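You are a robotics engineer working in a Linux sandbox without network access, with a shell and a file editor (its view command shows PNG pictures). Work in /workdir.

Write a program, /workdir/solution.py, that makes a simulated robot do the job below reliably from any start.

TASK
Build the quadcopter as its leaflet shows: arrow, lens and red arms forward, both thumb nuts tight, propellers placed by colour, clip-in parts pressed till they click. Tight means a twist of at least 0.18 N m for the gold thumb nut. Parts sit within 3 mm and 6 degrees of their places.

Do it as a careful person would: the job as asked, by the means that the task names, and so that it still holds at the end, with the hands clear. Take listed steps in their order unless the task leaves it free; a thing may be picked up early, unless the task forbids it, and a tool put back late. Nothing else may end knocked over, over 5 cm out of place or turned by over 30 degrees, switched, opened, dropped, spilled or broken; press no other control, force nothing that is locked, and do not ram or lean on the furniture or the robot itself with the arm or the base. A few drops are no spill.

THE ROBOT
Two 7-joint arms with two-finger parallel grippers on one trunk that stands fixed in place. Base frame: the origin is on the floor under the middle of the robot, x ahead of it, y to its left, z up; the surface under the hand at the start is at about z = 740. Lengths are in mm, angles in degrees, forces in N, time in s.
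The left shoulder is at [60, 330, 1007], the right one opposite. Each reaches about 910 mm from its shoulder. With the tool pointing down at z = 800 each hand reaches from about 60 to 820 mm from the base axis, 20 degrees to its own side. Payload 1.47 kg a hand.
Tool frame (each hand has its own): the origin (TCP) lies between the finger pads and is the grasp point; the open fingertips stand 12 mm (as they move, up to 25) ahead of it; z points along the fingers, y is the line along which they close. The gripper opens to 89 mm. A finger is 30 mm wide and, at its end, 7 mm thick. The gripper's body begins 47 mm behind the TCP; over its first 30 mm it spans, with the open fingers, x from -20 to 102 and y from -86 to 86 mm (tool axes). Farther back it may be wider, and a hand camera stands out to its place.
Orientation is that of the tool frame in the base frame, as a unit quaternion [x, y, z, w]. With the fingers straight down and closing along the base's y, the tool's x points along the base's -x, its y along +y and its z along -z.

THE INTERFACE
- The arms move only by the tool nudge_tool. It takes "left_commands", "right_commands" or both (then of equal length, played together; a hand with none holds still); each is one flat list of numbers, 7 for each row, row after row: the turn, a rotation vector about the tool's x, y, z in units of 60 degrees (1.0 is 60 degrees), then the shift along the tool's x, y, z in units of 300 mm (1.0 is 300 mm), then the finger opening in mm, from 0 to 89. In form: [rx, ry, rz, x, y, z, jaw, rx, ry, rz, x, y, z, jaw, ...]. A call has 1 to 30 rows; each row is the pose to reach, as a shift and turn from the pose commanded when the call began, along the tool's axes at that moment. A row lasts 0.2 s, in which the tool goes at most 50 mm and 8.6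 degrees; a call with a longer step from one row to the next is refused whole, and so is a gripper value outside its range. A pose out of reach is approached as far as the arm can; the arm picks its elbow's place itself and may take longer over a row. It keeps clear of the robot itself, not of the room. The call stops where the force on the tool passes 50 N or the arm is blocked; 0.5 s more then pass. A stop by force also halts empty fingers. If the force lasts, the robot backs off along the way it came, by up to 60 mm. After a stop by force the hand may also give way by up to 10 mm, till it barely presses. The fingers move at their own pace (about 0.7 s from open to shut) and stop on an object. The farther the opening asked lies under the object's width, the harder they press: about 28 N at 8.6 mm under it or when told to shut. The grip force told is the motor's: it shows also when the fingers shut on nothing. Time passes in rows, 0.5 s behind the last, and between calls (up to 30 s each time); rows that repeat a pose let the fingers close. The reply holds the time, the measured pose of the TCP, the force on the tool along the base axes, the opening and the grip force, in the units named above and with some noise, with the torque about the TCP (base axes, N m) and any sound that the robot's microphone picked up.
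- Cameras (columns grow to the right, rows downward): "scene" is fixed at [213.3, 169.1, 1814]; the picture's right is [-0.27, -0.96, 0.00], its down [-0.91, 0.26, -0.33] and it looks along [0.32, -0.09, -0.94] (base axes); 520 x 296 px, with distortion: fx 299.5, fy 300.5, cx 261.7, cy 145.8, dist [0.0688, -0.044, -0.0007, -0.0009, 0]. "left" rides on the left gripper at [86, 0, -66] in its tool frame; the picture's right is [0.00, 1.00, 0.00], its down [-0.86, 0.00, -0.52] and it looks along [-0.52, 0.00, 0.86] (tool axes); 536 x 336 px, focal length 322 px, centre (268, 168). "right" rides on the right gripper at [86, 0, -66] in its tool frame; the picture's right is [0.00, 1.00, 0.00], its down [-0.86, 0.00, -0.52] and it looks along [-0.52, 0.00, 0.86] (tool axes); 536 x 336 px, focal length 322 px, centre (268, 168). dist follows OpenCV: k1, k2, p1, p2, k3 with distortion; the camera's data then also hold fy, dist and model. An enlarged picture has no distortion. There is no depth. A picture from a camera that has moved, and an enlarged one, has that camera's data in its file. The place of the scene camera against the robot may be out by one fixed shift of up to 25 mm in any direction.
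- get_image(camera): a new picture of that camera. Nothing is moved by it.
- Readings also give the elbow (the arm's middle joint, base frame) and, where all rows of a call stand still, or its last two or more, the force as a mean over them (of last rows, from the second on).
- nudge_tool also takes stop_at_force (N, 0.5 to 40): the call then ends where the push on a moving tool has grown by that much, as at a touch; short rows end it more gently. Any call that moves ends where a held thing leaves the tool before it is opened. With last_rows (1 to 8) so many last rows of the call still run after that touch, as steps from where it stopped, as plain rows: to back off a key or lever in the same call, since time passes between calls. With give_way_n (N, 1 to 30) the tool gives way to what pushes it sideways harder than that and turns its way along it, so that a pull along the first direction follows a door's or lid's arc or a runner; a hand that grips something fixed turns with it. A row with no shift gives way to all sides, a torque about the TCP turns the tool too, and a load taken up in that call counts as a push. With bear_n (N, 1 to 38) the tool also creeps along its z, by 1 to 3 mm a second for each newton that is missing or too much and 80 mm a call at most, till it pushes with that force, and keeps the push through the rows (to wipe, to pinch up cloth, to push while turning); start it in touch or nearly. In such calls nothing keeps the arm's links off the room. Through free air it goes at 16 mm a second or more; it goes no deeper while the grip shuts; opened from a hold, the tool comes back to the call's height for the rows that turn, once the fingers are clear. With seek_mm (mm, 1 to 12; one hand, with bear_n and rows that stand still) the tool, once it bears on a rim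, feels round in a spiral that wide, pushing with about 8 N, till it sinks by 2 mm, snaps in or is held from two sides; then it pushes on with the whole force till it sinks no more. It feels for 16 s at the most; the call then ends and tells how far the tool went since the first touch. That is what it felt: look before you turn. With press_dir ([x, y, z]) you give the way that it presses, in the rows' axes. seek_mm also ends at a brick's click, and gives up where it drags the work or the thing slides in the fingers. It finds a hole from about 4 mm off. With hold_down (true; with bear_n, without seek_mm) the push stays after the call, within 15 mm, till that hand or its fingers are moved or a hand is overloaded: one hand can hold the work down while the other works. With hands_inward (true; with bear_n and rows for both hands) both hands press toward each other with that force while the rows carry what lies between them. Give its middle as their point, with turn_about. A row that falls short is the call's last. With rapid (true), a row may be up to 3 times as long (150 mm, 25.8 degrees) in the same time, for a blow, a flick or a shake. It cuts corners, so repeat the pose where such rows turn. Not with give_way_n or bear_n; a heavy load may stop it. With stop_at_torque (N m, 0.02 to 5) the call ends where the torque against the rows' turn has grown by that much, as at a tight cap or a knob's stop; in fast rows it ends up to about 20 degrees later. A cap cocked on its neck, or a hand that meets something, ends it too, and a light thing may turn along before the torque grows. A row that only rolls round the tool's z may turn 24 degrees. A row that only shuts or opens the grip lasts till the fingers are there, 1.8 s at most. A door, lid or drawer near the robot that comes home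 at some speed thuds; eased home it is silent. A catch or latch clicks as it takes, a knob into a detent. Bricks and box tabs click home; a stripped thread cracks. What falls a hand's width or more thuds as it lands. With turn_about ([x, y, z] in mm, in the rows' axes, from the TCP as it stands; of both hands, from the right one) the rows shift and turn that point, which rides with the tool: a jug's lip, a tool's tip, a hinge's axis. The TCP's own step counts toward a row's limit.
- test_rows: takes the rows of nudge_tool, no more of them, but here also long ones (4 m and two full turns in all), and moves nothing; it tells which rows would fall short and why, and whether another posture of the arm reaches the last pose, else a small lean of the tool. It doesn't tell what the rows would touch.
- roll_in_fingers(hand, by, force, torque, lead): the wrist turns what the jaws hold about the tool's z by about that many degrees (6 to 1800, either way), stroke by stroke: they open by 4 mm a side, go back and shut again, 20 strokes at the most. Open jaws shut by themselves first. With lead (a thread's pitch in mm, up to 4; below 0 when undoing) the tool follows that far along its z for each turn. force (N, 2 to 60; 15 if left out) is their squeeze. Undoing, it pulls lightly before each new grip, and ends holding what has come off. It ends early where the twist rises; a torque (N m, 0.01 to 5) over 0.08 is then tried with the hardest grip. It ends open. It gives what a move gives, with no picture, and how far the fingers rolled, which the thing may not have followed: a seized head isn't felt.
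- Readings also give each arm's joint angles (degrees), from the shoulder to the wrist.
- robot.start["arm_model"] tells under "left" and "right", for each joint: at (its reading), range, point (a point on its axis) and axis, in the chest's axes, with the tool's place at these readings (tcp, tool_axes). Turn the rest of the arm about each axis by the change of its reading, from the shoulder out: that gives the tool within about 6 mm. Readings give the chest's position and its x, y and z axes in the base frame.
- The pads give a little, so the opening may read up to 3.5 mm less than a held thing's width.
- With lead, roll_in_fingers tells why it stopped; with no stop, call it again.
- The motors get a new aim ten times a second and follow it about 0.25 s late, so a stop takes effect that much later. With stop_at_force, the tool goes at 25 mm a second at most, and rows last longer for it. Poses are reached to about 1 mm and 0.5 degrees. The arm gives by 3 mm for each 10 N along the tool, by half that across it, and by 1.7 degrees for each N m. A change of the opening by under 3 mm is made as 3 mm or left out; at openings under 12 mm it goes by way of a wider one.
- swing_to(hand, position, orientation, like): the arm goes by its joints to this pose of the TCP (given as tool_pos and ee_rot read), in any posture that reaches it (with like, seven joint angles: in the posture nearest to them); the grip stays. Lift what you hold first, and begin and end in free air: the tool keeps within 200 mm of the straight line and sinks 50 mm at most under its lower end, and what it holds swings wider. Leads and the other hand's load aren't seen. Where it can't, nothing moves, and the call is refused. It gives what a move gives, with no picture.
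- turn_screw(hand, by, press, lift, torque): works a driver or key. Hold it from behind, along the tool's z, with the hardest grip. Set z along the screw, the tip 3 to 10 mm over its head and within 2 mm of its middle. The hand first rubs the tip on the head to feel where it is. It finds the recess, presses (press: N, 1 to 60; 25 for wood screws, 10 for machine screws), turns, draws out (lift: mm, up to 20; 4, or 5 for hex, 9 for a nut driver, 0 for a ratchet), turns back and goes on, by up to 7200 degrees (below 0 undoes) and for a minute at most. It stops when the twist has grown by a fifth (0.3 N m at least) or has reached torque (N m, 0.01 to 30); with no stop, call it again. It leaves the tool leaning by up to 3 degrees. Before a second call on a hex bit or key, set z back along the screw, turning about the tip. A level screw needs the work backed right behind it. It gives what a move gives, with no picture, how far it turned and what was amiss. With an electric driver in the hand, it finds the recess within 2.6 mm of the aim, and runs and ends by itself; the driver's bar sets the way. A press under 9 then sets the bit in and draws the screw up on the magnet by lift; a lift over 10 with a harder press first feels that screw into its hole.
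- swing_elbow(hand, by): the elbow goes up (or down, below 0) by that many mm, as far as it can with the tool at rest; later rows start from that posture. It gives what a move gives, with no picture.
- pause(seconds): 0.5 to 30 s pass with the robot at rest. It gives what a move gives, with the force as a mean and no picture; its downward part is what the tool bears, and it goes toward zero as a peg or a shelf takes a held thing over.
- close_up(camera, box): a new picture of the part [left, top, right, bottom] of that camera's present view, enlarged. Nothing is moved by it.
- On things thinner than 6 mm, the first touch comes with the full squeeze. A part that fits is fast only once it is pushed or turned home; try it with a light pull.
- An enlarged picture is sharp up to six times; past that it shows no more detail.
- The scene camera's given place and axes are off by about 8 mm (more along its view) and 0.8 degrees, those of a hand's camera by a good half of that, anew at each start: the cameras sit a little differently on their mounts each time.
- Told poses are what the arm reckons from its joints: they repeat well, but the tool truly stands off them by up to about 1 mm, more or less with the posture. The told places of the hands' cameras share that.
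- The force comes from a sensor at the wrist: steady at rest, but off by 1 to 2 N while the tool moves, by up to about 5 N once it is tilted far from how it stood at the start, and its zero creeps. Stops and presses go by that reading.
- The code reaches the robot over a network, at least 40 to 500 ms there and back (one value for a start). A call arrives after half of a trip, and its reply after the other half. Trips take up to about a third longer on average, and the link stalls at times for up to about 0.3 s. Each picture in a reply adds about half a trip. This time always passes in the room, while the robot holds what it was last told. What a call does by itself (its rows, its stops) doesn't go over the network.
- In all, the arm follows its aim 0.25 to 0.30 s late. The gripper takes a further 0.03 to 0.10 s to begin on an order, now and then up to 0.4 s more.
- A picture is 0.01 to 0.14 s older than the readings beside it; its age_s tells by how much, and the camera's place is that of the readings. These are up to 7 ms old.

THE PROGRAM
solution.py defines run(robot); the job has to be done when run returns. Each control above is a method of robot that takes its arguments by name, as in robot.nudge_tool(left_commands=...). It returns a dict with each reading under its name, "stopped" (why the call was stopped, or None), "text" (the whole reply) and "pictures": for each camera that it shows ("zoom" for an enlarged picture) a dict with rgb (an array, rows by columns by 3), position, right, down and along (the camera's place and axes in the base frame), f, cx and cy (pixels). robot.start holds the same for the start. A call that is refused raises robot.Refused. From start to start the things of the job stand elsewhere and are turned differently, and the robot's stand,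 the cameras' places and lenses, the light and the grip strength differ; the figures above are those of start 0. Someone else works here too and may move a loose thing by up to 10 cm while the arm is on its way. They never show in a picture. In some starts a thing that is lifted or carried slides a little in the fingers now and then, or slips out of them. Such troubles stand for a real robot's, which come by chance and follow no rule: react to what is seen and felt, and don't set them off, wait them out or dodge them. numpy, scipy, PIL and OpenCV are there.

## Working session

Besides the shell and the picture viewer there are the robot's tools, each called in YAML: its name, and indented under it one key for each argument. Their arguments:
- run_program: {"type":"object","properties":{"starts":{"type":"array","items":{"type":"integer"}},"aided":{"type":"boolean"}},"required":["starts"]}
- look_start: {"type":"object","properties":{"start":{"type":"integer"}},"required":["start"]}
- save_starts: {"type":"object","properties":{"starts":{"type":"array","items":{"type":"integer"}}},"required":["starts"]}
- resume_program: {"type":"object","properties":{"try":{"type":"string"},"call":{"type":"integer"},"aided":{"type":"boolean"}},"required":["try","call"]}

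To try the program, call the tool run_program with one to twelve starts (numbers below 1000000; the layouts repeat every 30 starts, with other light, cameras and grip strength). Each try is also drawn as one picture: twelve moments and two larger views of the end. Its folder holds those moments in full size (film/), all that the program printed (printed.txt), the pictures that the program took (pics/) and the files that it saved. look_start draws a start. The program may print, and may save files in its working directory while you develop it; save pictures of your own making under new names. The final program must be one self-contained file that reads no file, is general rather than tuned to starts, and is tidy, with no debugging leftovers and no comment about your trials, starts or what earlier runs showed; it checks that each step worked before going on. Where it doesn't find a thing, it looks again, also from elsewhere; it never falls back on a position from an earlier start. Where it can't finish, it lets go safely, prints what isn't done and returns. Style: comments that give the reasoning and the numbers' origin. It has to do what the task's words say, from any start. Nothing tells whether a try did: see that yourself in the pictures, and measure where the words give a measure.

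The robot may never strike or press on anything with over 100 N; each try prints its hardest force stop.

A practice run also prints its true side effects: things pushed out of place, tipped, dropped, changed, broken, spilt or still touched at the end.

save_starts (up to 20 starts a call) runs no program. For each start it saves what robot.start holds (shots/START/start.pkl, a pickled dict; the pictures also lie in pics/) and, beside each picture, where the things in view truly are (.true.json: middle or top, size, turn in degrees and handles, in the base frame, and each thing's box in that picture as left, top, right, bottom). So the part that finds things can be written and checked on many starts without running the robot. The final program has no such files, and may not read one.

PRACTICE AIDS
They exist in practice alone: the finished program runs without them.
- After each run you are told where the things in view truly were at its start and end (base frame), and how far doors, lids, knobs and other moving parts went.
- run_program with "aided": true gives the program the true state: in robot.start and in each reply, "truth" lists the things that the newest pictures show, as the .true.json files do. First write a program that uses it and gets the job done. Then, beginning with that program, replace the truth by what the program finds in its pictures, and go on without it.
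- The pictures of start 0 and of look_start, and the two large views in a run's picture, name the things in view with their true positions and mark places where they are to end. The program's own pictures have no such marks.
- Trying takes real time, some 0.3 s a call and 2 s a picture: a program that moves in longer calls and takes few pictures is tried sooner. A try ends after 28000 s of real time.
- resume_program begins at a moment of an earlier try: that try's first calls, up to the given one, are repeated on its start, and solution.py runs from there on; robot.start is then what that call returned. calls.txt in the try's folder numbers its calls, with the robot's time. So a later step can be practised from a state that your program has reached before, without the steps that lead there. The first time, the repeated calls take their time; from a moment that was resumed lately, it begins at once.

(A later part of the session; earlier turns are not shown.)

```bash
cd /workdir && wc -l src/*.py tools/*.py && ls runs | tail -20
```

```text
   193 src/a_geometry.py
   205 src/b_parts.py
   336 src/c_vision.py
   216 src/d_motion.py
   118 src/e_bench.py
   268 src/f_plans.py
   266 src/g_handling.py
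   201 src/h_job.py
     7 tools/build.py
   108 tools/dbg.py
    40 tools/dev.py
    12 tools/e1.py
    43 tools/e2.py
    20 tools/e3.py
    27 tools/e4.py
    27 tools/e5.py
    65 tools/explib.py
    27 tools/g1.py
    21 tools/g2.py
    22 tools/g3.py
    12 tools/g4.py
    60 tools/g5.py
    25 tools/g6.py
     9 tools/g7.py
    24 tools/g8.py
    16 tools/mont.py
    39 tools/shapefit.py
    25 tools/t1.py
    18 tools/t2.py
    20 tools/truth.py
    22 tools/x1.py
    30 tools/x2.py
    33 tools/x3.py
    16 tools/x4.py
    16 tools/x5.py
   120 tools/xlib.py
  2707 total
007_start11
007_start2
007_start3
007_start4
007_start5
007_start6
007_start7
007_start8
007_start9
008_start0
009_start1
010_start1
011_start24
012_start11
012_start13
012_start2
012_start3
012_start5
012_start7
013_start24
```

```bash
cd /workdir && cat src/a_geometry.py src/b_parts.py
```

```text
"""Builds the quadcopter of the leaflet with two arms and their hand cameras."""
import functools
import heapq
import itertools

import cv2
import numpy as np
from scipy.optimize import least_squares
from scipy.spatial import ConvexHull, cKDTree
from scipy.spatial.transform import Rotation

# ---------------------------------------------------------------------------
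# Poses are 4 x 4 matrices; lengths are in mm and angles in degrees.
# ---------------------------------------------------------------------------
X, Y, Z = np.eye(3)


def pose(p=(0, 0, 0), R=None):
    T = np.eye(4)
    T[:3, 3] = p
    if R is not None:
        T[:3, :3] = R
    return T


def shift(x=0.0, y=0.0, z=0.0):
    return pose((x, y, z))


def turn(axis, degrees):
    return pose(R=cv2.Rodrigues(np.radians(degrees) * unit(axis))[0])


def inv(T):
    return pose(-T[:3, :3].T @ T[:3, 3], T[:3, :3].T)


def carry(T, points):
    return np.asarray(points, float) @ T[:3, :3].T + T[:3, 3]


def norm(v):
    return np.linalg.norm(v, axis=-1)


def unit(v):
    v = np.asarray(v, float)
    return v / np.maximum(norm(v), 1e-12)[..., None]


def twist(T):
    """A pose as six numbers: rotation vector (radians), then shift."""
    return np.r_[Rotation.from_matrix(T[:3, :3]).as_rotvec(), T[:3, 3]]


def untwist(v):
    return pose(v[3:], cv2.Rodrigues(np.array(v[:3], float))[0])


def angle_between(a, b):
    return np.degrees(np.arccos(np.clip(unit(a) @ unit(b), -1, 1)))


def gap(A, B):
    """Distance and angle between two poses."""
    v = twist(inv(A) @ B)
    return norm(v[3:]), np.degrees(norm(v[:3]))


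def heading(v):
    return np.degrees(np.arctan2(v[1], v[0]))


def wrap(degrees):
    return (degrees + 180) % 360 - 180


def turned_about(T, point, rotation):
    """T turned about a point, by a rotation given in the outer frame."""
    return pose(point) @ rotation @ pose(-np.asarray(point)) @ T


def swing(a, b):
    """The least rotation that takes direction a to direction b."""
    axis = np.cross(unit(a), unit(b))
    if norm(axis) < 1e-9:
        axis = np.cross(a, X if abs(unit(a)[0]) < 0.9 else Y)
    return turn(axis, angle_between(a, b))


def blend(A, B, share):
    v = twist(inv(A) @ B)
    return A @ untwist(v * share)


class Shape:
    """A union of convex solids, each given as (colour, corner points).

    It serves the vision (outlines and what hides them) and the planning
    (what a finger would touch) alike.
    """

    def __init__(self, solids):
        self.solids = [(colour, np.asarray(points, float)) for colour, points in solids]
        self.colours = [colour for colour, _ in solids]
        planes, self.first, samples = [], [], []
        for index, (_, points) in enumerate(self.solids):
            hull = ConvexHull(points)
            self.first.append(sum(map(len, planes)))
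            _, faces = np.unique(hull.equations.round(4), axis=0, return_index=True)
            planes.append(hull.equations[faces])
            for i, neighbours in enumerate(hull.neighbors):
                for k, j in enumerate(neighbours):
                    n1, n2 = hull.equations[i, :3], hull.equations[j, :3]
                    if j < i or n1 @ n2 > 0.9999:
                        continue
                    a, b = points[np.delete(hull.simplices[i], k)]
                    count = max(1, round(norm(b - a) / 2.0))
                    samples += [np.r_[a + (b - a) * (m + 0.5) / count, unit(b - a), n1, n2,
                                      norm(b - a) / count, index] for m in range(count)]
        self.planes = np.vstack(planes).astype(np.float32)
        # One row for every 2 mm of edge: place, direction, both faces' normals, length, solid.
        self.edges = np.array(samples)
        self.points = np.vstack([points for _, points in self.solids])
        self.low, self.high = self.points.min(0), self.points.max(0)
        self.middle = (self.low + self.high) / 2
        self.radius = norm(self.points - self.middle).max()
        probes = np.vstack([self.points, self.edges[:, :3]])
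        self.probes = probes[np.unique(np.round(probes / 2), axis=0, return_index=True)[1]]

    def cast(self, eye, rays):
        """For each ray from the eye: distance to the first solid hit (or inf) and its index."""
        slope = rays.astype(np.float32) @ self.planes[:, :3].T
        slope[np.abs(slope) < 1e-7] = 1e-7
        along = -(self.planes[:, :3] @ eye + self.planes[:, 3]).astype(np.float32) / slope
        enter = np.maximum.reduceat(np.where(slope < 0, along, -np.inf), self.first, axis=1)
        leave = np.minimum.reduceat(np.where(slope > 0, along, np.inf), self.first, axis=1)
        enter = np.where((enter < leave) & (enter > 0), enter, np.inf)
        return enter.min(1), enter.argmin(1)

    def clearance(self, points):
        """A lower bound of each point's distance from the shape; negative inside."""
        heights = points.astype(np.float32) @ self.planes[:, :3].T + self.planes[:, 3]
        return np.maximum.reduceat(heights, self.first, axis=1).min(1)


def room(shape, T, others, enough=8.0):
    """The least distance from a shape at T to any of the other (shape, pose) pairs, up to enough."""
    least = enough
    for other, place in others:
        into = inv(place) @ T
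        if norm(carry(into, shape.middle) - other.middle) < shape.radius + other.radius + least:
            for solid, points in ((other, carry(into, shape.probes)), (shape, carry(inv(into), other.probes))):
                near = points[np.all((points > solid.low - least) & (points < solid.high + least), axis=1)]
                if len(near):
                    least = min(least, float(solid.clearance(near).min()))
    return least


def lowest(shape, T):
    return carry(T, shape.points)[:, 2].min()


def prism(outline, z0, z1):
    return [(x, y, z) for x, y in outline for z in (z0, z1)]


def rectangle(width, length, x=0.0, y=0.0, corner=0.0):
    """Outline of a rectangle, with rounded corners of that radius."""
    if not corner:
        return [(x + a * width / 2, y + b * length / 2) for a in (-1, 1) for b in (-1, 1)]
    return [(x + a * (width / 2 - corner + corner * np.cos(t)), y + b * (length / 2 - corner + corner * np.sin(t)))
            for a in (-1, 1) for b in (-1, 1) for t in np.radians([0, 30, 60, 90])]


def circle(diameter, x=0.0, y=0.0, sides=20):
    # The polygon is made a little larger, so that it is as often outside the circle as inside.
    r = diameter / 2 * (1 + (np.pi / sides) ** 2 / 3)
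    return [(x + r * np.cos(t), y + r * np.sin(t)) for t in np.arange(sides) * 2 * np.pi / sides]


def bevelled(outline, z0, z1, bevel):
    """A prism whose top edge is broken by that much."""
    outline = np.array(outline)
    middle, half = outline.mean(0), np.ptp(outline, axis=0) / 2
    return prism(outline, z0, z1 - bevel) + prism(middle + (outline - middle) * (1 - bevel / half), z1, z1)[::2]


def walls(width, length, thickness, z0, z1, y=0.0):
    """The four walls of an open teal frame with these outer measures."""
    return [("teal", prism(outline, z0, z1)) for s in (-1, 1) for outline in (
        rectangle(thickness, length, s * (width - thickness) / 2, y),
        rectangle(width, thickness, 0, y + s * (length - thickness) / 2))]


# ---------------------------------------------------------------------------
# The kit. All measures were taken from enlarged pictures of its parts. Each part's z points up
# and its y forward when it is in place, and its origin lies in its underside.
# ---------------------------------------------------------------------------
def disc(diameter, z, x=0.0, y=0.0):
    """A hole's mouth, as a flat mark."""
    return "hole", prism(circle(diameter, x, y, 12), z, z + 0.02)


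def level(outline, z):
    return [(x, y, z) for x, y in outline]


def hub_solids():
    plate = [prism(outline, 8.6, 12) for outline in (
        rectangle(79.8, 60), rectangle(59.7, 131.7, corner=4), rectangle(37.7, 204.6, 0, 2.5, 4))]
    plate += [carry(turn(Z, a), prism(rectangle(29.7, 137.6, corner=4), 8.6, 12)) for a in (45, -45)]
    pins = [carry(turn(Z, a), prism(circle(5, r, 0, 8), 12, 29)) for a in (45, 135, 225, 315) for r in (37.5, 58.5)]
    studs = [prism(circle(6, 0, y, 8), 12, 48.5) for y in (-56, 56)]
    return ([("black", solid) for solid in plate] + [("steel", solid) for solid in pins + studs]
            + walls(36.55, 36.55, 1.85, 12, 17.3) + walls(32.7, 28.5, 2.95, 12, 21.5, 90)
            + [("teal", prism(circle(17.7, 0, -87), 12, 33.2)), disc(8.3, 33.2, 0, -87),
               ("white", prism([(-8.3, 25.8), (8.3, 25.8), (0, 44.5)], 12, 12.8)),
               ("foot", prism(rectangle(14, 186), 0, 8.6))])


def arm_solids(colour):
    """x runs outward; the holes at -62.5 and -41.5 go on the pins, the motor stands at 50."""
    beam = prism([(-34.6, -9), (-34.6, 9)], 15, 34) + prism([(38, -9), (38, 9)], 22.6, 34)
    return [(colour, prism(rectangle(35.2, 21.9, -52.2, 0, 2), 12.1, 34)), (colour, beam),
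            (colour, prism(circle(31.6, 50), 23.5, 34)), ("foot", prism(rectangle(8, 10, 51), 0, 23.5)),
            ("steel", prism(circle(26, 50), 34, 37.6)), ("black", prism(circle(27.4, 50), 37.6, 48.9)),
            ("pale", prism(circle(27.4, 50), 48.9, 49.7) + level(circle(22.7, 50), 52.4)),
            ("steel", prism(circle(5, 50, 0, 8), 52.4, 62)), disc(5.7, 34, -62.5), disc(5.7, 34, -41.5)]


def propeller_solids(colour, hand):
    """The blades lie along x, 2 mm under the hub's middle; hand is the sense of their pitch."""
    stations = [(7, 6.4, 4), (13, 9, 4.6), (20, 15.9, 6.3), (28, 18.3, 5.5), (40, 16.2, 3.6), (58, 10.9, 1.6),
                (76, 5.7, 0.7)]  # radius, chord, rise across the chord
    cuts = [[(r, u * chord / 2, 5.55 + hand * u * rise / 2 + v / 2) for u in (-1, 1) for v in (-1, 1)]
            for r, chord, rise in stations]
    blades = [(colour, carry(turn(Z, a), cuts[i] + cuts[i + 1])) for a in (0, 180) for i in range(len(cuts) - 1)]
    return [(colour, bevelled(circle(15), 0, 15, 0.6)), disc(5.4, 15), disc(5.4, -0.02)] + blades


def plate_solids():
    corners = [(45.9, 43.5), (44.2, 47), (17.3, 66.8), (14.3, 67.8)]
    outline = [(a * x, b * y) for a in (-1, 1) for b in (-1, 1) for x, y in corners]
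    return [("black", prism(outline, 0, 3))] + walls(41.05, 74.9, 3.1, 3, 14)


def controller_solids():
    return [("dark", bevelled(rectangle(32, 32, corner=3), 0, 16, 1)),
            ("white", prism([(-9.2, 0.9), (9.2, 0.9), (0, 13.1)], 16, 16.02)),
            ("white", prism(rectangle(6.2, 9, 0, -3.6), 16, 16.02))]


def battery_solids():
    def piece(width, height, y0, y1):
        return carry(shift(z=13) @ turn(X, -90), prism(rectangle(width, height, corner=2), y0, y1))
    return [("gold", piece(34.3, 26.4, -27, 27)), ("black", piece(33.7, 26, 27, 33.8)),
            ("black", piece(33.7, 26, -33.8, -27))]


def camera_solids():
    lens = carry(shift(z=20.5) @ turn(X, -90), prism(circle(13.8), 10, 20.8))
    return [("blue", bevelled(rectangle(25.7, 21.7, corner=2), 0, 30.2, 1)), ("black", lens)]


def nut_solids():
    return [("gold", prism(circle(25.7), 12, 21.7)), ("gold", prism(circle(15.9), 0.2, 12)),
            disc(6.6, 21.7), disc(6.6, 0.18)]


def mast_solids():
    return [("black", prism(circle(7.5, sides=12), 1, 71) + level(circle(5.5, sides=12), 0)),
            ("black", level(circle(7.5, sides=12), 66.6) + level(circle(15.2, sides=12), 71.1)),
            ("black", prism(circle(43.6), 71.1, 81.4) + level(circle(37.7), 84.4))]


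def arm_board_solids():
    """With the block for the arms' roots and two rails for the top plate."""
    return [("wood", prism(rectangle(330, 170, corner=4), 0, 8)), ("wood", prism(rectangle(216, 42, -49, -51), 8, 20)),
            ("wood", prism(rectangle(86, 10, 111, 35), 8, 18)), ("wood", prism(rectangle(86, 10, 111, -35), 8, 18))]


def propeller_board_solids():
    """With four pegs on spacers and a holder for the mast."""
    solids = [("wood", prism(rectangle(330, 180, corner=4), 0, 8)), ("wood", prism(circle(24, 130, -60, 12), 8, 28))]
    for x in (-140, -90, -40, 10):
        solids += [("wood", prism(circle(14, x, 0, 8), 8, 14)), ("steel", prism(circle(4, x, 0, 6), 14, 25))]
    return solids


class Pinch:
    """A place where the fingers can take a part.

    middle and half give the box of the part that lies between the pads, across the line along
    which they close. cost ranks the pinches of a part; only a firm one can press the part home.
    """

    def __init__(self, middle, across, width, half, cost=0.0, firm=True):
        self.middle, self.across, self.width = np.array(middle, float), unit(across), width
        self.half, self.cost, self.firm = np.array(half, float), cost, firm


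class Kind:
    """A kind of part.

    key: the colour by which it is first noticed. rests: the part's directions that can point up
    when it lies still, the usual one first. folds: how many turns about z look the same (0 for a
    round part).
    """

    def __init__(self, name, solids, key, count, rests, folds, pinches=()):
        self.name, self.shape, self.key, self.count = name, Shape(solids), key, count
        self.rests, self.folds, self.pinches = [unit(up) for up in rests], folds, pinches


def all_round(z, width, half, cost=0.0, firm=True):
    return [Pinch((0, 0, z), carry(turn(Z, a), Y), width, (0, 0, half), cost, firm) for a in range(0, 180, 15)]


HUB_PINCHES = [Pinch((0, 0, 10.3), X, 80, (0, 15, 1.7)), Pinch((0, -84, 10.3), X, 37.7, (0, 15, 1.7), 2),
               Pinch((0, 86, 10.3), X, 37.7, (0, 15, 1.7), 2)]
PLATE_PINCHES = ([Pinch((0, y, 9), X, 41, (0, 15, 5), abs(y) / 25) for y in (0, -14, 14, -28, 28)]
                 + [Pinch((x, 0, 9), Y, 75, (8, 0, 5), 0.5 + abs(x) / 25) for x in (0, -13, 13)]
                 + [Pinch((0, y, 1.5), Z, 3, (12, 8, 0), 2, False) for y in (-58, 58)])
ARM_PINCHES = ([Pinch((x, 0, 27), Y, 18, (15, 0, 6), cost) for x, cost in ((-16, 0), (0, 0.3), (16, 0.6))]
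               + [Pinch((-52, 0, 25), Y, 22, (15, 0, 9), 0.8), Pinch((-52, 0, 23), Z, 22, (15, 9, 0), 1, False),
                  Pinch((0, 0, 26), Z, 16.5, (15, 9, 0), 1, False), Pinch((50, 0, 28.7), Y, 31.6, (0, 0, 5), 1.5, False)])
PROPELLER_PINCHES = ([Pinch((0, 0, 7.5), Y, 15, (0, 0, 7)), Pinch((0, 0, 7.5), Z, 15, (6, 6, 0), 1, False)]
                     + [Pinch((x, 0, 5.5), Y, 18.3, (4, 0, 1), 2, False) for x in (-33, 33)]
                     + [Pinch((x, 0, 5.5), Z, 5, (12, 6, 0), 2, False) for x in (-45, 45)])
BATTERY_PINCHES = ([Pinch((0, y, 17), X, 34.3, (0, 12, 7), abs(y) / 20) for y in (0, -12, 12, -24, 24)]
                   + [Pinch((0, 0, 17), Y, 67.6, (12, 0, 7), 0.6), Pinch((0, 0, 13), Z, 26.4, (14, 20, 0), 1, False)])
NUT_PINCHES = all_round(16.9, 25.7, 4.8) + all_round(5.5, 15.9, 5.3, 0.5, False)
CAMERA_PINCHES = [Pinch((0, 0, 21), X, 25.7, (0, 9, 8)), Pinch((0, 5, 20.5), Y, 31.7, (6, 0, 6), 1.5),
                  Pinch((0, 0, 15.1), Z, 30.2, (10, 9, 0), 1, False)]
MAST_PINCHES = all_round(76.3, 43.6, 5) + all_round(40, 7.5, 15, 1, False)
CONTROLLER_PINCHES = [Pinch((0, 0, 11), X, 32, (0, 13, 4)), Pinch((0, 0, 11), Y, 32, (13, 0, 4)),
                      Pinch((0, 0, 8), Z, 16, (13, 13, 0), 1, False)]

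ARM_BOARD = Kind("arm board", arm_board_solids(), "wood", 1, [Z], 2)
PROPELLER_BOARD = Kind("propeller board", propeller_board_solids(), "wood", 1, [Z], 2)
HUB = Kind("hub plate", hub_solids(), "teal", 1, [Z], 1, HUB_PINCHES)
PLATE = Kind("top plate", plate_solids(), "teal", 1, [Z], 2, PLATE_PINCHES)
RED_ARM = Kind("red arm", arm_solids("red"), "red", 2, [Z, Y, -Y], 1, ARM_PINCHES)
WHITE_ARM = Kind("white arm", arm_solids("white"), "white", 2, [Z, Y, -Y], 1, ARM_PINCHES)
ORANGE = Kind("orange propeller", propeller_solids("orange", -1), "orange", 2, [Z, Y, -Z], 2, PROPELLER_PINCHES)
GREEN = Kind("green propeller", propeller_solids("green", 1), "green", 2, [Z, Y, -Z], 2, PROPELLER_PINCHES)
BATTERY = Kind("battery", battery_solids(), "gold", 1, [Z, X], 2, BATTERY_PINCHES)
NUT = Kind("thumb nut", nut_solids(), "gold", 2, [Z, -Z, X], 0, NUT_PINCHES)
CAMERA = Kind("nose camera", camera_solids(), "blue", 1, [Z, X, -X, Y, -Y, -Z], 1, CAMERA_PINCHES)
MAST = Kind("GPS mast", mast_solids(), "black", 1, [X, (1, 0, 0.25), -Z], 0, MAST_PINCHES)
CONTROLLER = Kind("flight controller", controller_solids(), "white", 1, [Z], 1, CONTROLLER_PINCHES)
# Large things come first, so that their pixels are not taken for small ones.
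PARTS = [HUB, PLATE, RED_ARM, WHITE_ARM, ORANGE, GREEN, BATTERY, NUT, CAMERA, MAST, CONTROLLER]
BOARDS = [ARM_BOARD, PROPELLER_BOARD]


# ---------------------------------------------------------------------------
# The hand, in the tool frame
# ---------------------------------------------------------------------------
LENS = pose((86.4, 0, -66.1), Rotation.from_matrix([[0, -0.8559, -0.5171], [1, 0, 0], [0, -0.5171, 0.8559]]).as_matrix())


def tip_reach(opening):
    """How far the fingertips stand ahead of the TCP; felt by touching the bench."""
    return float(np.interp(opening, [0, 20, 35, 50, 70, 89], [24.6, 25, 24.3, 22.5, 18.2, 12]))


def finger_solids(opening):
    """Pad, its backing and the links of both fingers."""
    tip, half = tip_reach(opening), opening / 2
    elbow = np.interp(opening, [0, 20, 89], [56, 62, 88]), np.interp(opening, [0, 20, 89], [-38, -42, -68])
    solids = []
    for s in (-1, 1):
        solids += [prism(rectangle(30, 7, 0, s * (half + 3.5)), tip - 40, tip),
                   prism(rectangle(18, 6.5, 0, s * (half + 10.2)), tip - 40, tip - 8),
                   prism(rectangle(30, 17, 0, s * (half + 8.5)), tip - 54, tip - 39),
                   [(x, s * y, z) for x in (-11, 11) for y, z in (
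                       (half + 17, tip - 42), (half + 5, tip - 50), elbow, (50, -88))]]
    return [("black", solid) for solid in solids]


def hand_solids(opening):
    """The fingers, the gripper's body with its plug, the camera on its stalk, and the wrist."""
    body = level(rectangle(44, 106), -46) + level(rectangle(76, 100), -155)
    stalk = prism(rectangle(36, 30, 88), -92, -50) + level(rectangle(10, 12, 35), -140)
    return finger_solids(opening) + [("body", solid) for solid in (
        body, stalk, prism(rectangle(30, 32, -42), -118, -82), prism(circle(100, sides=8), -290, -155))]


@functools.lru_cache(maxsize=None)
def fingers(opening):
    return Shape(finger_solids(opening))


@functools.lru_cache(maxsize=None)
def whole_hand(opening):
    return Shape(hand_solids(opening))
```

```bash
cd /workdir && cat src/c_vision.py
```

```text
# ---------------------------------------------------------------------------
# Vision
# ---------------------------------------------------------------------------
def ramp(value, zero, one):
    return np.clip((value - zero) / (one - zero), 0, 1)


def band(value, low, high, soft):
    return np.minimum(ramp(value, low - soft, low + soft), ramp(value, high + soft, high - soft))


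# How much a pixel looks like each material, from its hue (degrees), its saturation and its
# brightness, all taken after the bench's grey has been scaled to (1, 1, 1).
LOOKS = {
    "teal": lambda h, s, v: band(h, 160, 196, 5) * ramp(s, 0.18, 0.34) * ramp(v, 0.2, 0.35),
    "green": lambda h, s, v: band(h, 95, 158, 5) * ramp(s, 0.14, 0.3) * ramp(v, 0.2, 0.35),
    "blue": lambda h, s, v: band(h, 203, 245, 5) * ramp(s, 0.25, 0.42) * ramp(v, 0.2, 0.35),
    "red": lambda h, s, v: band(wrap(h), -25, 8, 4) * ramp(s, 0.3, 0.5) * ramp(v, 0.2, 0.35),
    "orange": lambda h, s, v: band(wrap(h), 7, 26, 3) * ramp(s, 0.3, 0.5) * ramp(v, 0.5, 0.8),
    "gold": lambda h, s, v: band(h, 30, 62, 4) * ramp(s + np.clip(h - 34, 0, 12) / 30, 0.6, 0.72) * ramp(v, 0.25, 0.4),
    "white": lambda h, s, v: ramp(s, 0.3, 0.18) * ramp(v, 1.1, 1.3),
    "pale": lambda h, s, v: ramp(s, 0.42, 0.3) * ramp(v, 0.5, 0.7),
    "black": lambda h, s, v: ramp(v, 0.62, 0.42) * ramp(s * v, 0.2, 0.12),
    "dark": lambda h, s, v: ramp(v, 1.15, 0.7) * ramp(s * v, 0.2, 0.12),
    "wood": lambda h, s, v: band(h, 24, 42, 3) * band(s, 0.25, 0.58, 0.04) * ramp(v, 0.3, 0.5),
    "paper": lambda h, s, v: band(h, 15, 60, 5) * band(s, 0.07, 0.26, 0.02) * ramp(v, 0.8, 1.0),
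    "hole": lambda h, s, v: ramp(v, 1.2, 0.7),
    "shaded white": lambda h, s, v: ramp(s, 0.35, 0.2) * ramp(v, 0.25, 0.45),
}
# Greys: whether they are brighter or darker than what lies round them.
NEUTRAL = {"white": 1, "black": -1, "dark": -1, "hole": -1, "pale": 0}
# What a pixel of that colour counts when a whole part is matched; unlisted colours count 1.
TELLING = {"black": 0.6, "dark": 0.4, "pale": 0, "hole": 0, "steel": 0, "foot": 0}


class Picture:
    """A picture with the pose of its camera (axes: right, down, along)."""

    def __init__(self, data, correction, grey):
        self.f, self.centre = data["f"], np.array([data["cx"], data["cy"]])
        axes = np.array([data["right"], data["down"], data["along"]]).T
        self.told = pose(data["position"], Rotation.from_matrix(axes).as_matrix())
        self.camera, self.tool = self.told @ correction, self.told @ inv(LENS)
        self.raw, self.size = data["rgb"], np.array(data["rgb"].shape[1::-1])
        self.hands, self.blockers = [], []  # (shape, pose) of the fingers, and of all else that may hide a part
        self.balance(grey)

    def balance(self, grey):
        self.rgb = self.raw.astype(np.float32) / np.float32(grey)
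        self.smooth = cv2.GaussianBlur(self.rgb, (0, 0), 0.8)
        self.hsv = cv2.split(cv2.cvtColor(self.smooth, cv2.COLOR_RGB2HSV))
        self.maps = {}

    def likeness(self, colour):
        if colour not in self.maps:
            self.maps[colour] = LOOKS[colour](*self.hsv).astype(np.float32)
        return self.maps[colour]

    def project(self, points):
        """Pixels (counted so that the first pixel's middle is 0) and depths of base-frame points."""
        local = carry(inv(self.camera), points)
        depth = np.maximum(local[..., 2], 1e-3)
        return local[..., :2] / depth[..., None] * self.f + self.centre - 0.5, depth

    def rays(self, pixels):
        flat = (np.asarray(pixels, float) + 0.5 - self.centre) / self.f
        return unit(np.concatenate([flat, np.ones_like(flat[..., :1])], -1)) @ self.camera[:3, :3].T

    def on_level(self, pixels, z):
        rays, eye = self.rays(pixels), self.camera[:3, 3]
        return eye + rays * ((z - eye[2]) / rays[..., 2:])

    def shows(self, pixels, margin=0):
        return np.all((pixels >= margin) & (pixels <= self.size - 1 - margin), axis=-1)


def sample(image, pixels):
    pixels = pixels.astype(np.float32)
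    return cv2.remap(image, pixels[..., 0], pixels[..., 1], cv2.INTER_LINEAR, borderMode=cv2.BORDER_REPLICATE)


def in_the_way(other, shape, into, eye):
    """Whether the ball round another shape can hide any of this one; into leads to the other's frame."""
    sight, aside = shape.middle - eye, carry(inv(into), other.middle) - eye
    share = np.clip(aside @ sight / (sight @ sight), 0, 1)
    return norm(aside - share * sight) < other.radius + share * shape.radius


def outline(shape, T, picture):
    """The points of a shape where the picture should show a change of colour.

    These are the rims of its solids as seen from the camera. Two rays, just inside and just
    outside each, tell whether it is in view and which colours meet there.
    """
    eye = carry(inv(T), picture.camera[:3, 3])
    edges = shape.edges
    view = edges[:, :3] - eye
    edges = edges[((view * edges[:, 6:9]).sum(1) < 0) != ((view * edges[:, 9:12]).sum(1) < 0)]
    edges = edges[picture.shows(picture.project(carry(T, edges[:, :3]))[0], 3)]
    view = edges[:, :3] - eye
    across = np.cross(unit(view), edges[:, 3:6])
    length = edges[:, 12] * norm(across)
    across = unit(across) * np.sign((across * (edges[:, 6:9] + edges[:, 9:12])).sum(1))[:, None]
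    rays = unit(np.vstack([view - 0.2 * across, view + 0.2 * across]))
    reach, solid = shape.cast(eye, rays)
    colour = np.where(np.isfinite(reach), np.array(shape.colours)[solid], "")
    own = np.array(shape.colours)[edges[:, 13].astype(int)]
    count, distance = len(edges), norm(view)
    keep = (colour[:count] == own) & (reach[:count] > distance - 8) & (colour[count:] != own)
    keep &= np.isin(own, list(LOOKS)) & (length > 0.1) & (reach[count:] > distance - 1.5)
    index = np.flatnonzero(keep)
    for other, place in picture.hands + picture.blockers:
        into = inv(place) @ T
        if not len(index) or not in_the_way(other, shape, into, eye):
            continue
        # A wider berth here: the other thing's place is known less well than the shape itself.
        beside = unit(np.vstack([view[index] + s * 0.8 * across[index] for s in (-1, 1)]))
        hidden = other.cast(carry(into, eye), beside @ into[:3, :3].T)[0].reshape(2, -1).min(0)
        index = index[hidden > distance[index] - 1]
    return edges[index, :3], across[index], length[index], own[index], colour[count:][index]


def find_edges(shape, T, picture, reach):
    """Seeks each point of the outline within reach (mm) across its edge.

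    A find is a plane through the camera in which the point has to lie. Returned are the points
    (shape's frame), the planes' normals (base frame), each point's length of edge and how
    clearly it was found (0 to 1).
    """
    points, across, length, inside, outside = outline(shape, T, picture)
    if not len(points):
        return points, across, length, length
    pixels, depth = picture.project(carry(T, points))
    normal = unit(picture.project(carry(T, points + 0.1 * across))[0] - pixels)
    tangent = normal[:, ::-1] * (1, -1)
    scale = picture.f / np.median(depth)
    half = int(np.clip(reach * scale, 3, 60))
    side = int(np.clip(0.6 * scale, 2, 4))
    steps = np.arange(-half - side, half + side + 1)
    line = pixels[:, None] + steps[None, :, None] * normal[:, None]
    offsets = [t * tangent[:, None] * np.clip(0.4 * scale, 0.7, 2.5) for t in (-1, 0, 1)]
    # The square root evens out the contrast of dark and bright edges.
    profile = np.sqrt(sum(sample(picture.smooth, line + offset) for offset in offsets) / 3 + 0.02)
    slope = norm(profile[:, side + 1:1 - side] - profile[:, side - 1:-side - 1])
    fits = np.zeros_like(slope)
    for colour, beyond in set(zip(inside, outside)):
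        rows = (inside == colour) & (outside == beyond)
        # White on black stays the brighter of the two even in the shadow of the hand.
        look = "shaded white" if colour == "white" and beyond in ("black", "dark") else colour
        like = sample(picture.likeness(look), line[rows])
        within, without = like[:, :-2 * side], like[:, 2 * side:]
        if colour in NEUTRAL:
            # Greys can't be told from the bench by their hue; the step's sign has to serve.
            step = (profile[rows, :-2 * side] - profile[rows, 2 * side:]).mean(2) * NEUTRAL[colour]
            fits[rows] = within * (ramp(step, 0.0, 0.06) if NEUTRAL[colour] else 1)
        else:
            fits[rows] = within * (1 - 0.85 * without)
        if beyond in LOOKS:
            fits[rows] *= 0.3 + 0.7 * sample(picture.likeness(beyond), line[rows])[:, 2 * side:]
    peak = np.zeros_like(slope, bool)
    peak[:, 1:-1] = (slope[:, 1:-1] >= slope[:, :-2]) & (slope[:, 1:-1] > slope[:, 2:])
    clear = peak * fits * slope / (slope + 0.03) * ramp(slope, 0.01, 0.025) * picture.shows(line[:, side:-side], 1)
    best = np.clip((clear * (1 - 0.5 * (steps[side:-side] / half) ** 2)).argmax(1), 1, 2 * half - 1)
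    rows = np.arange(len(points))
    a, b, c = (slope[rows, best + k] for k in (-1, 0, 1))
    found = pixels + normal * (best - half + np.clip(0.5 * (a - c) / np.minimum(a - 2 * b + c, -1e-6), -1, 1))[:, None]
    planes = unit(np.cross(picture.rays(found - tangent), picture.rays(found + tangent)))
    planes *= np.sign((planes * (across @ T[:3, :3].T)).sum(1))[:, None]
    return points, planes, length, clear[rows, best]


class Fit:
    """A fitted pose: T, its information matrix (shape's frame), and the length and share of
    the outline that lies on edges of the pictures."""

    def __init__(self, T, information, matched, expected):
        self.T, self.information = T, information
        self.matched, self.share = matched, matched / max(expected, 1e-6)


def stiffness(degrees, mm):
    """Information matrix of a pose that is known to within these spreads (one or three each)."""
    return np.diag(np.r_[np.radians(degrees) * np.ones(3), mm * np.ones(3)] ** -2.0)


def fit_pose(shape, T, pictures, prior, reaches=(4, 2, 1)):
    """Moves the shape from T until its outline lies on the pictures' edges.

    prior is the information matrix of the first T, in the shape's frame.
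    """
    first = T
    for reach in reaches:
        finds = [(picture, find_edges(shape, T, picture, reach)) for picture in pictures]
        points, planes, length, clear = (np.concatenate([find[k] for _, find in finds]) for k in range(4))
        eyes = np.vstack([np.tile(picture.camera[:3, 3], (len(find[0]), 1)) for picture, find in finds])
        pixel = np.concatenate([norm(carry(T, find[0]) - picture.camera[:3, 3]) / picture.f for picture, find in finds])
        # An edge is good to a third of a pixel, and the models to about 0.15 mm; the errors
        # along 10 mm of one edge are taken to be one and the same.
        spread = np.hypot(0.15, 0.35 * pixel)
        for soften in (0.5, 0.3, 0.15, 0.08):
            miss = ((carry(T, points) - eyes) * planes).sum(1)
            local = planes @ T[:3, :3]
            J = np.hstack([np.cross(points, local), local])
            weight = clear * length / 10 / spread ** 2 / (1 + (miss / (1.5 * spread + soften * reach)) ** 2) ** 2
            information = (J.T * weight) @ J
            step = np.linalg.solve(information + prior, -(J.T * weight) @ miss - prior @ twist(inv(first) @ T))
            T = T @ untwist(step)
    miss = ((carry(T, points) - eyes) * planes).sum(1)
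    matched = (length * ramp(clear, 0.05, 0.3) * ramp(np.abs(miss), 3.5 * spread, 2 * spread)).sum()
    return Fit(T, information, matched, length.sum())


def paint(shape, T, picture, scale, values, canvas, origin=(0, 0)):
    """Draws a shape's solids, lowest first, each with the value of its colour."""
    eye = picture.camera[:3, 3]
    corners = [carry(T, points) for _, points in shape.solids]
    ends = np.cumsum([len(points) for points in corners])
    pixels = np.split((picture.project(np.vstack(corners))[0] + 0.5) * scale - 0.5 - origin, ends[:-1])
    toward = unit(unit(eye - T[:3, 3]) + 2 * Z)
    for i in np.argsort([points.mean(0) @ toward for points in corners]):
        if shape.colours[i] in values:
            hull = cv2.convexHull(np.clip(pixels[i] * 16, -1e6, 1e6).astype(np.int32))
            cv2.fillConvexPoly(canvas, hull, values[shape.colours[i]], shift=4)
    return canvas


def cover(picture, items, margin):
    """Mask of the pixels that these (shape, pose) pairs hide, widened by margin pixels."""
    mask = np.zeros(picture.size[::-1], np.uint8)
    for shape, T in items:
        if carry(inv(picture.camera) @ T, shape.middle)[2] > 20:
            paint(shape, T, picture, 1.0, dict.fromkeys(shape.colours, 1), mask)
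    return cv2.dilate(mask, np.ones((2 * margin + 1,) * 2, np.uint8))


def lying(kind, up, yaw, x, y, floor):
    """The pose of a part that rests on the floor with its middle over (x, y)."""
    T = turn(Z, yaw) @ swing(up, Z)
    T[:3, 3] = np.array([x, y, 0]) - carry(T, kind.shape.middle)
    T[2, 3] += floor - carry(T, kind.shape.points)[:, 2].min()
    return T


def match_coarse(kind, picture, spot, radius, floor, hidden, rests):
    """Tries a kind in all its rests and headings within radius of a spot.

    Each try is drawn and slid over the picture's colours at 1.5 mm to the pixel. Returned are
    (score, pose, rest's number), best first; a score is the area in mm2 that fits less the area
    that doesn't.
    """
    centre, depth = picture.project(np.array([spot[0], spot[1], floor + 15]))
    scale = min(1.0, depth / picture.f / 1.5)
    mm = depth / picture.f / scale
    slack, half = int(radius / mm) + 1, int(kind.shape.radius * 1.2 / mm) + 4
    origin = np.round((centre + 0.5) * scale - 0.5) - half
    colours = [colour for colour in dict.fromkeys(kind.shape.colours) if TELLING.get(colour, 1)]
    values = {colour: colours.index(colour) + 1 if colour in colours else 255 for colour in kind.shape.colours}
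    window = np.float32([[scale, 0, (scale - 1) / 2 - origin[0] + slack], [0, scale, (scale - 1) / 2 - origin[1] + slack]])
    votes = []
    for colour in colours:
        vote = (2 * picture.likeness(colour) - 0.8) * (1 - hidden) * np.float32(TELLING.get(colour, 1))
        vote = cv2.blur(vote, (round(1 / scale),) * 2)
        votes.append(cv2.warpAffine(vote, window, (2 * (half + slack) + 1,) * 2))
    tries = []
    for number, up in enumerate(rests):
        upright = abs(up[2]) > 0.99
        span = 360 if not upright else 360 / kind.folds if kind.folds else 1
        for yaw in np.arange(0, span, np.clip(400 / kind.shape.radius, 5, 15)):
            T = lying(kind, up, yaw, spot[0], spot[1], floor)
            labels = paint(kind.shape, T, picture, scale, values, np.zeros((2 * half + 1,) * 2, np.uint8), origin)
            x, y, w, h = cv2.boundingRect(labels)
            if not w:
                continue
            score = sum(cv2.matchTemplate(vote[y:y + h + 2 * slack, x:x + w + 2 * slack],
                                          (labels[y:y + h, x:x + w] == i + 1).astype(np.float32), cv2.TM_CCORR)
                        for i, vote in enumerate(votes))
            _, best, _, place = cv2.minMaxLoc(score)
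            middle = carry(T, kind.shape.middle)
            moved = picture.on_level(picture.project(middle)[0] + (np.array(place) - slack) / scale, middle[2])
            tries.append((best * mm ** 2, pose(moved - middle) @ T, number))
    return sorted(tries, key=lambda entry: -entry[0])


def loose_prior(T, degrees, mm, height):
    """Information of a pose whose height is known better than its place on the bench."""
    up = T[2, :3]
    prior = stiffness(degrees, mm)
    prior[3:, 3:] += np.outer(up, up) / height ** 2
    return prior


def recognise(kind, pictures, spot, radius, floor, hidden, rests):
    """The best fit of a kind near a spot, or None. The first picture is the one searched."""
    tries = match_coarse(kind, pictures[0], spot, radius, floor, hidden, rests)
    best, taken = None, []
    for score, T, rest in tries:
        if score < 0.55 * tries[0][0] or score < 20 or len(taken) >= 7:
            break
        alike = [other for other, number in taken if number == rest]
        if len(alike) >= 2 or any(gap(T, other)[1] < 40 for other in alike):
            continue
        taken.append((T, rest))
        fit = fit_pose(kind.shape, T, pictures[:1], loose_prior(T, 6, 8, 3), (6, 4, 2))
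        if fit.share > 0.25:
            fit = fit_pose(kind.shape, fit.T, pictures, loose_prior(T, 8, 8, 6), (7, 4, 2, 1))
        # An unusual rest has to fit clearly better than the usual one.
        fit.merit = fit.share * np.sqrt(fit.matched) * (0.95 if rest else 1)
        if best is None or fit.merit > best.merit:
            best = fit
    return best


def patches(mask):
    """The pixels of each connected patch of a mask, as rows of (column, row)."""
    count, labels, stats, _ = cv2.connectedComponentsWithStats(mask)
    return [np.argwhere(labels == i)[:, ::-1] for i in range(1, count) if stats[i, cv2.CC_STAT_AREA] > 15]


def spots_of(kind, picture, hidden, floor):
    """Places on the bench where the picture shows a patch of a kind's key colour."""
    mm = (picture.camera[2, 3] - floor) / picture.f
    mask = ((picture.likeness(kind.key) > 0.5) & (hidden == 0)).astype(np.uint8)
    spots = []
    for pixels in patches(cv2.morphologyEx(mask, cv2.MORPH_CLOSE, np.ones((int(4 / mm) + 1,) * 2, np.uint8))):
        # At least a hundredth of the square round the part, at most what three of them could cover.
        if max(40, 0.04 * kind.shape.radius ** 2 * (kind in BOARDS)) < len(pixels) * mm ** 2 < 3 * kind.shape.radius ** 2:
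            spots.append(picture.on_level(pixels.mean(0), floor + 15))
    return spots


def bench_grey(pictures):
    """The colour of the bare bench, which fills most of any picture from above."""
    rgb = np.vstack([picture.raw[::4, ::4].reshape(-1, 3) for picture in pictures]).astype(float)
    return np.median(rgb[(np.ptp(rgb, axis=1) < 0.25 * rgb.max(1)) & (rgb.max(1) > 70)], axis=0)
```

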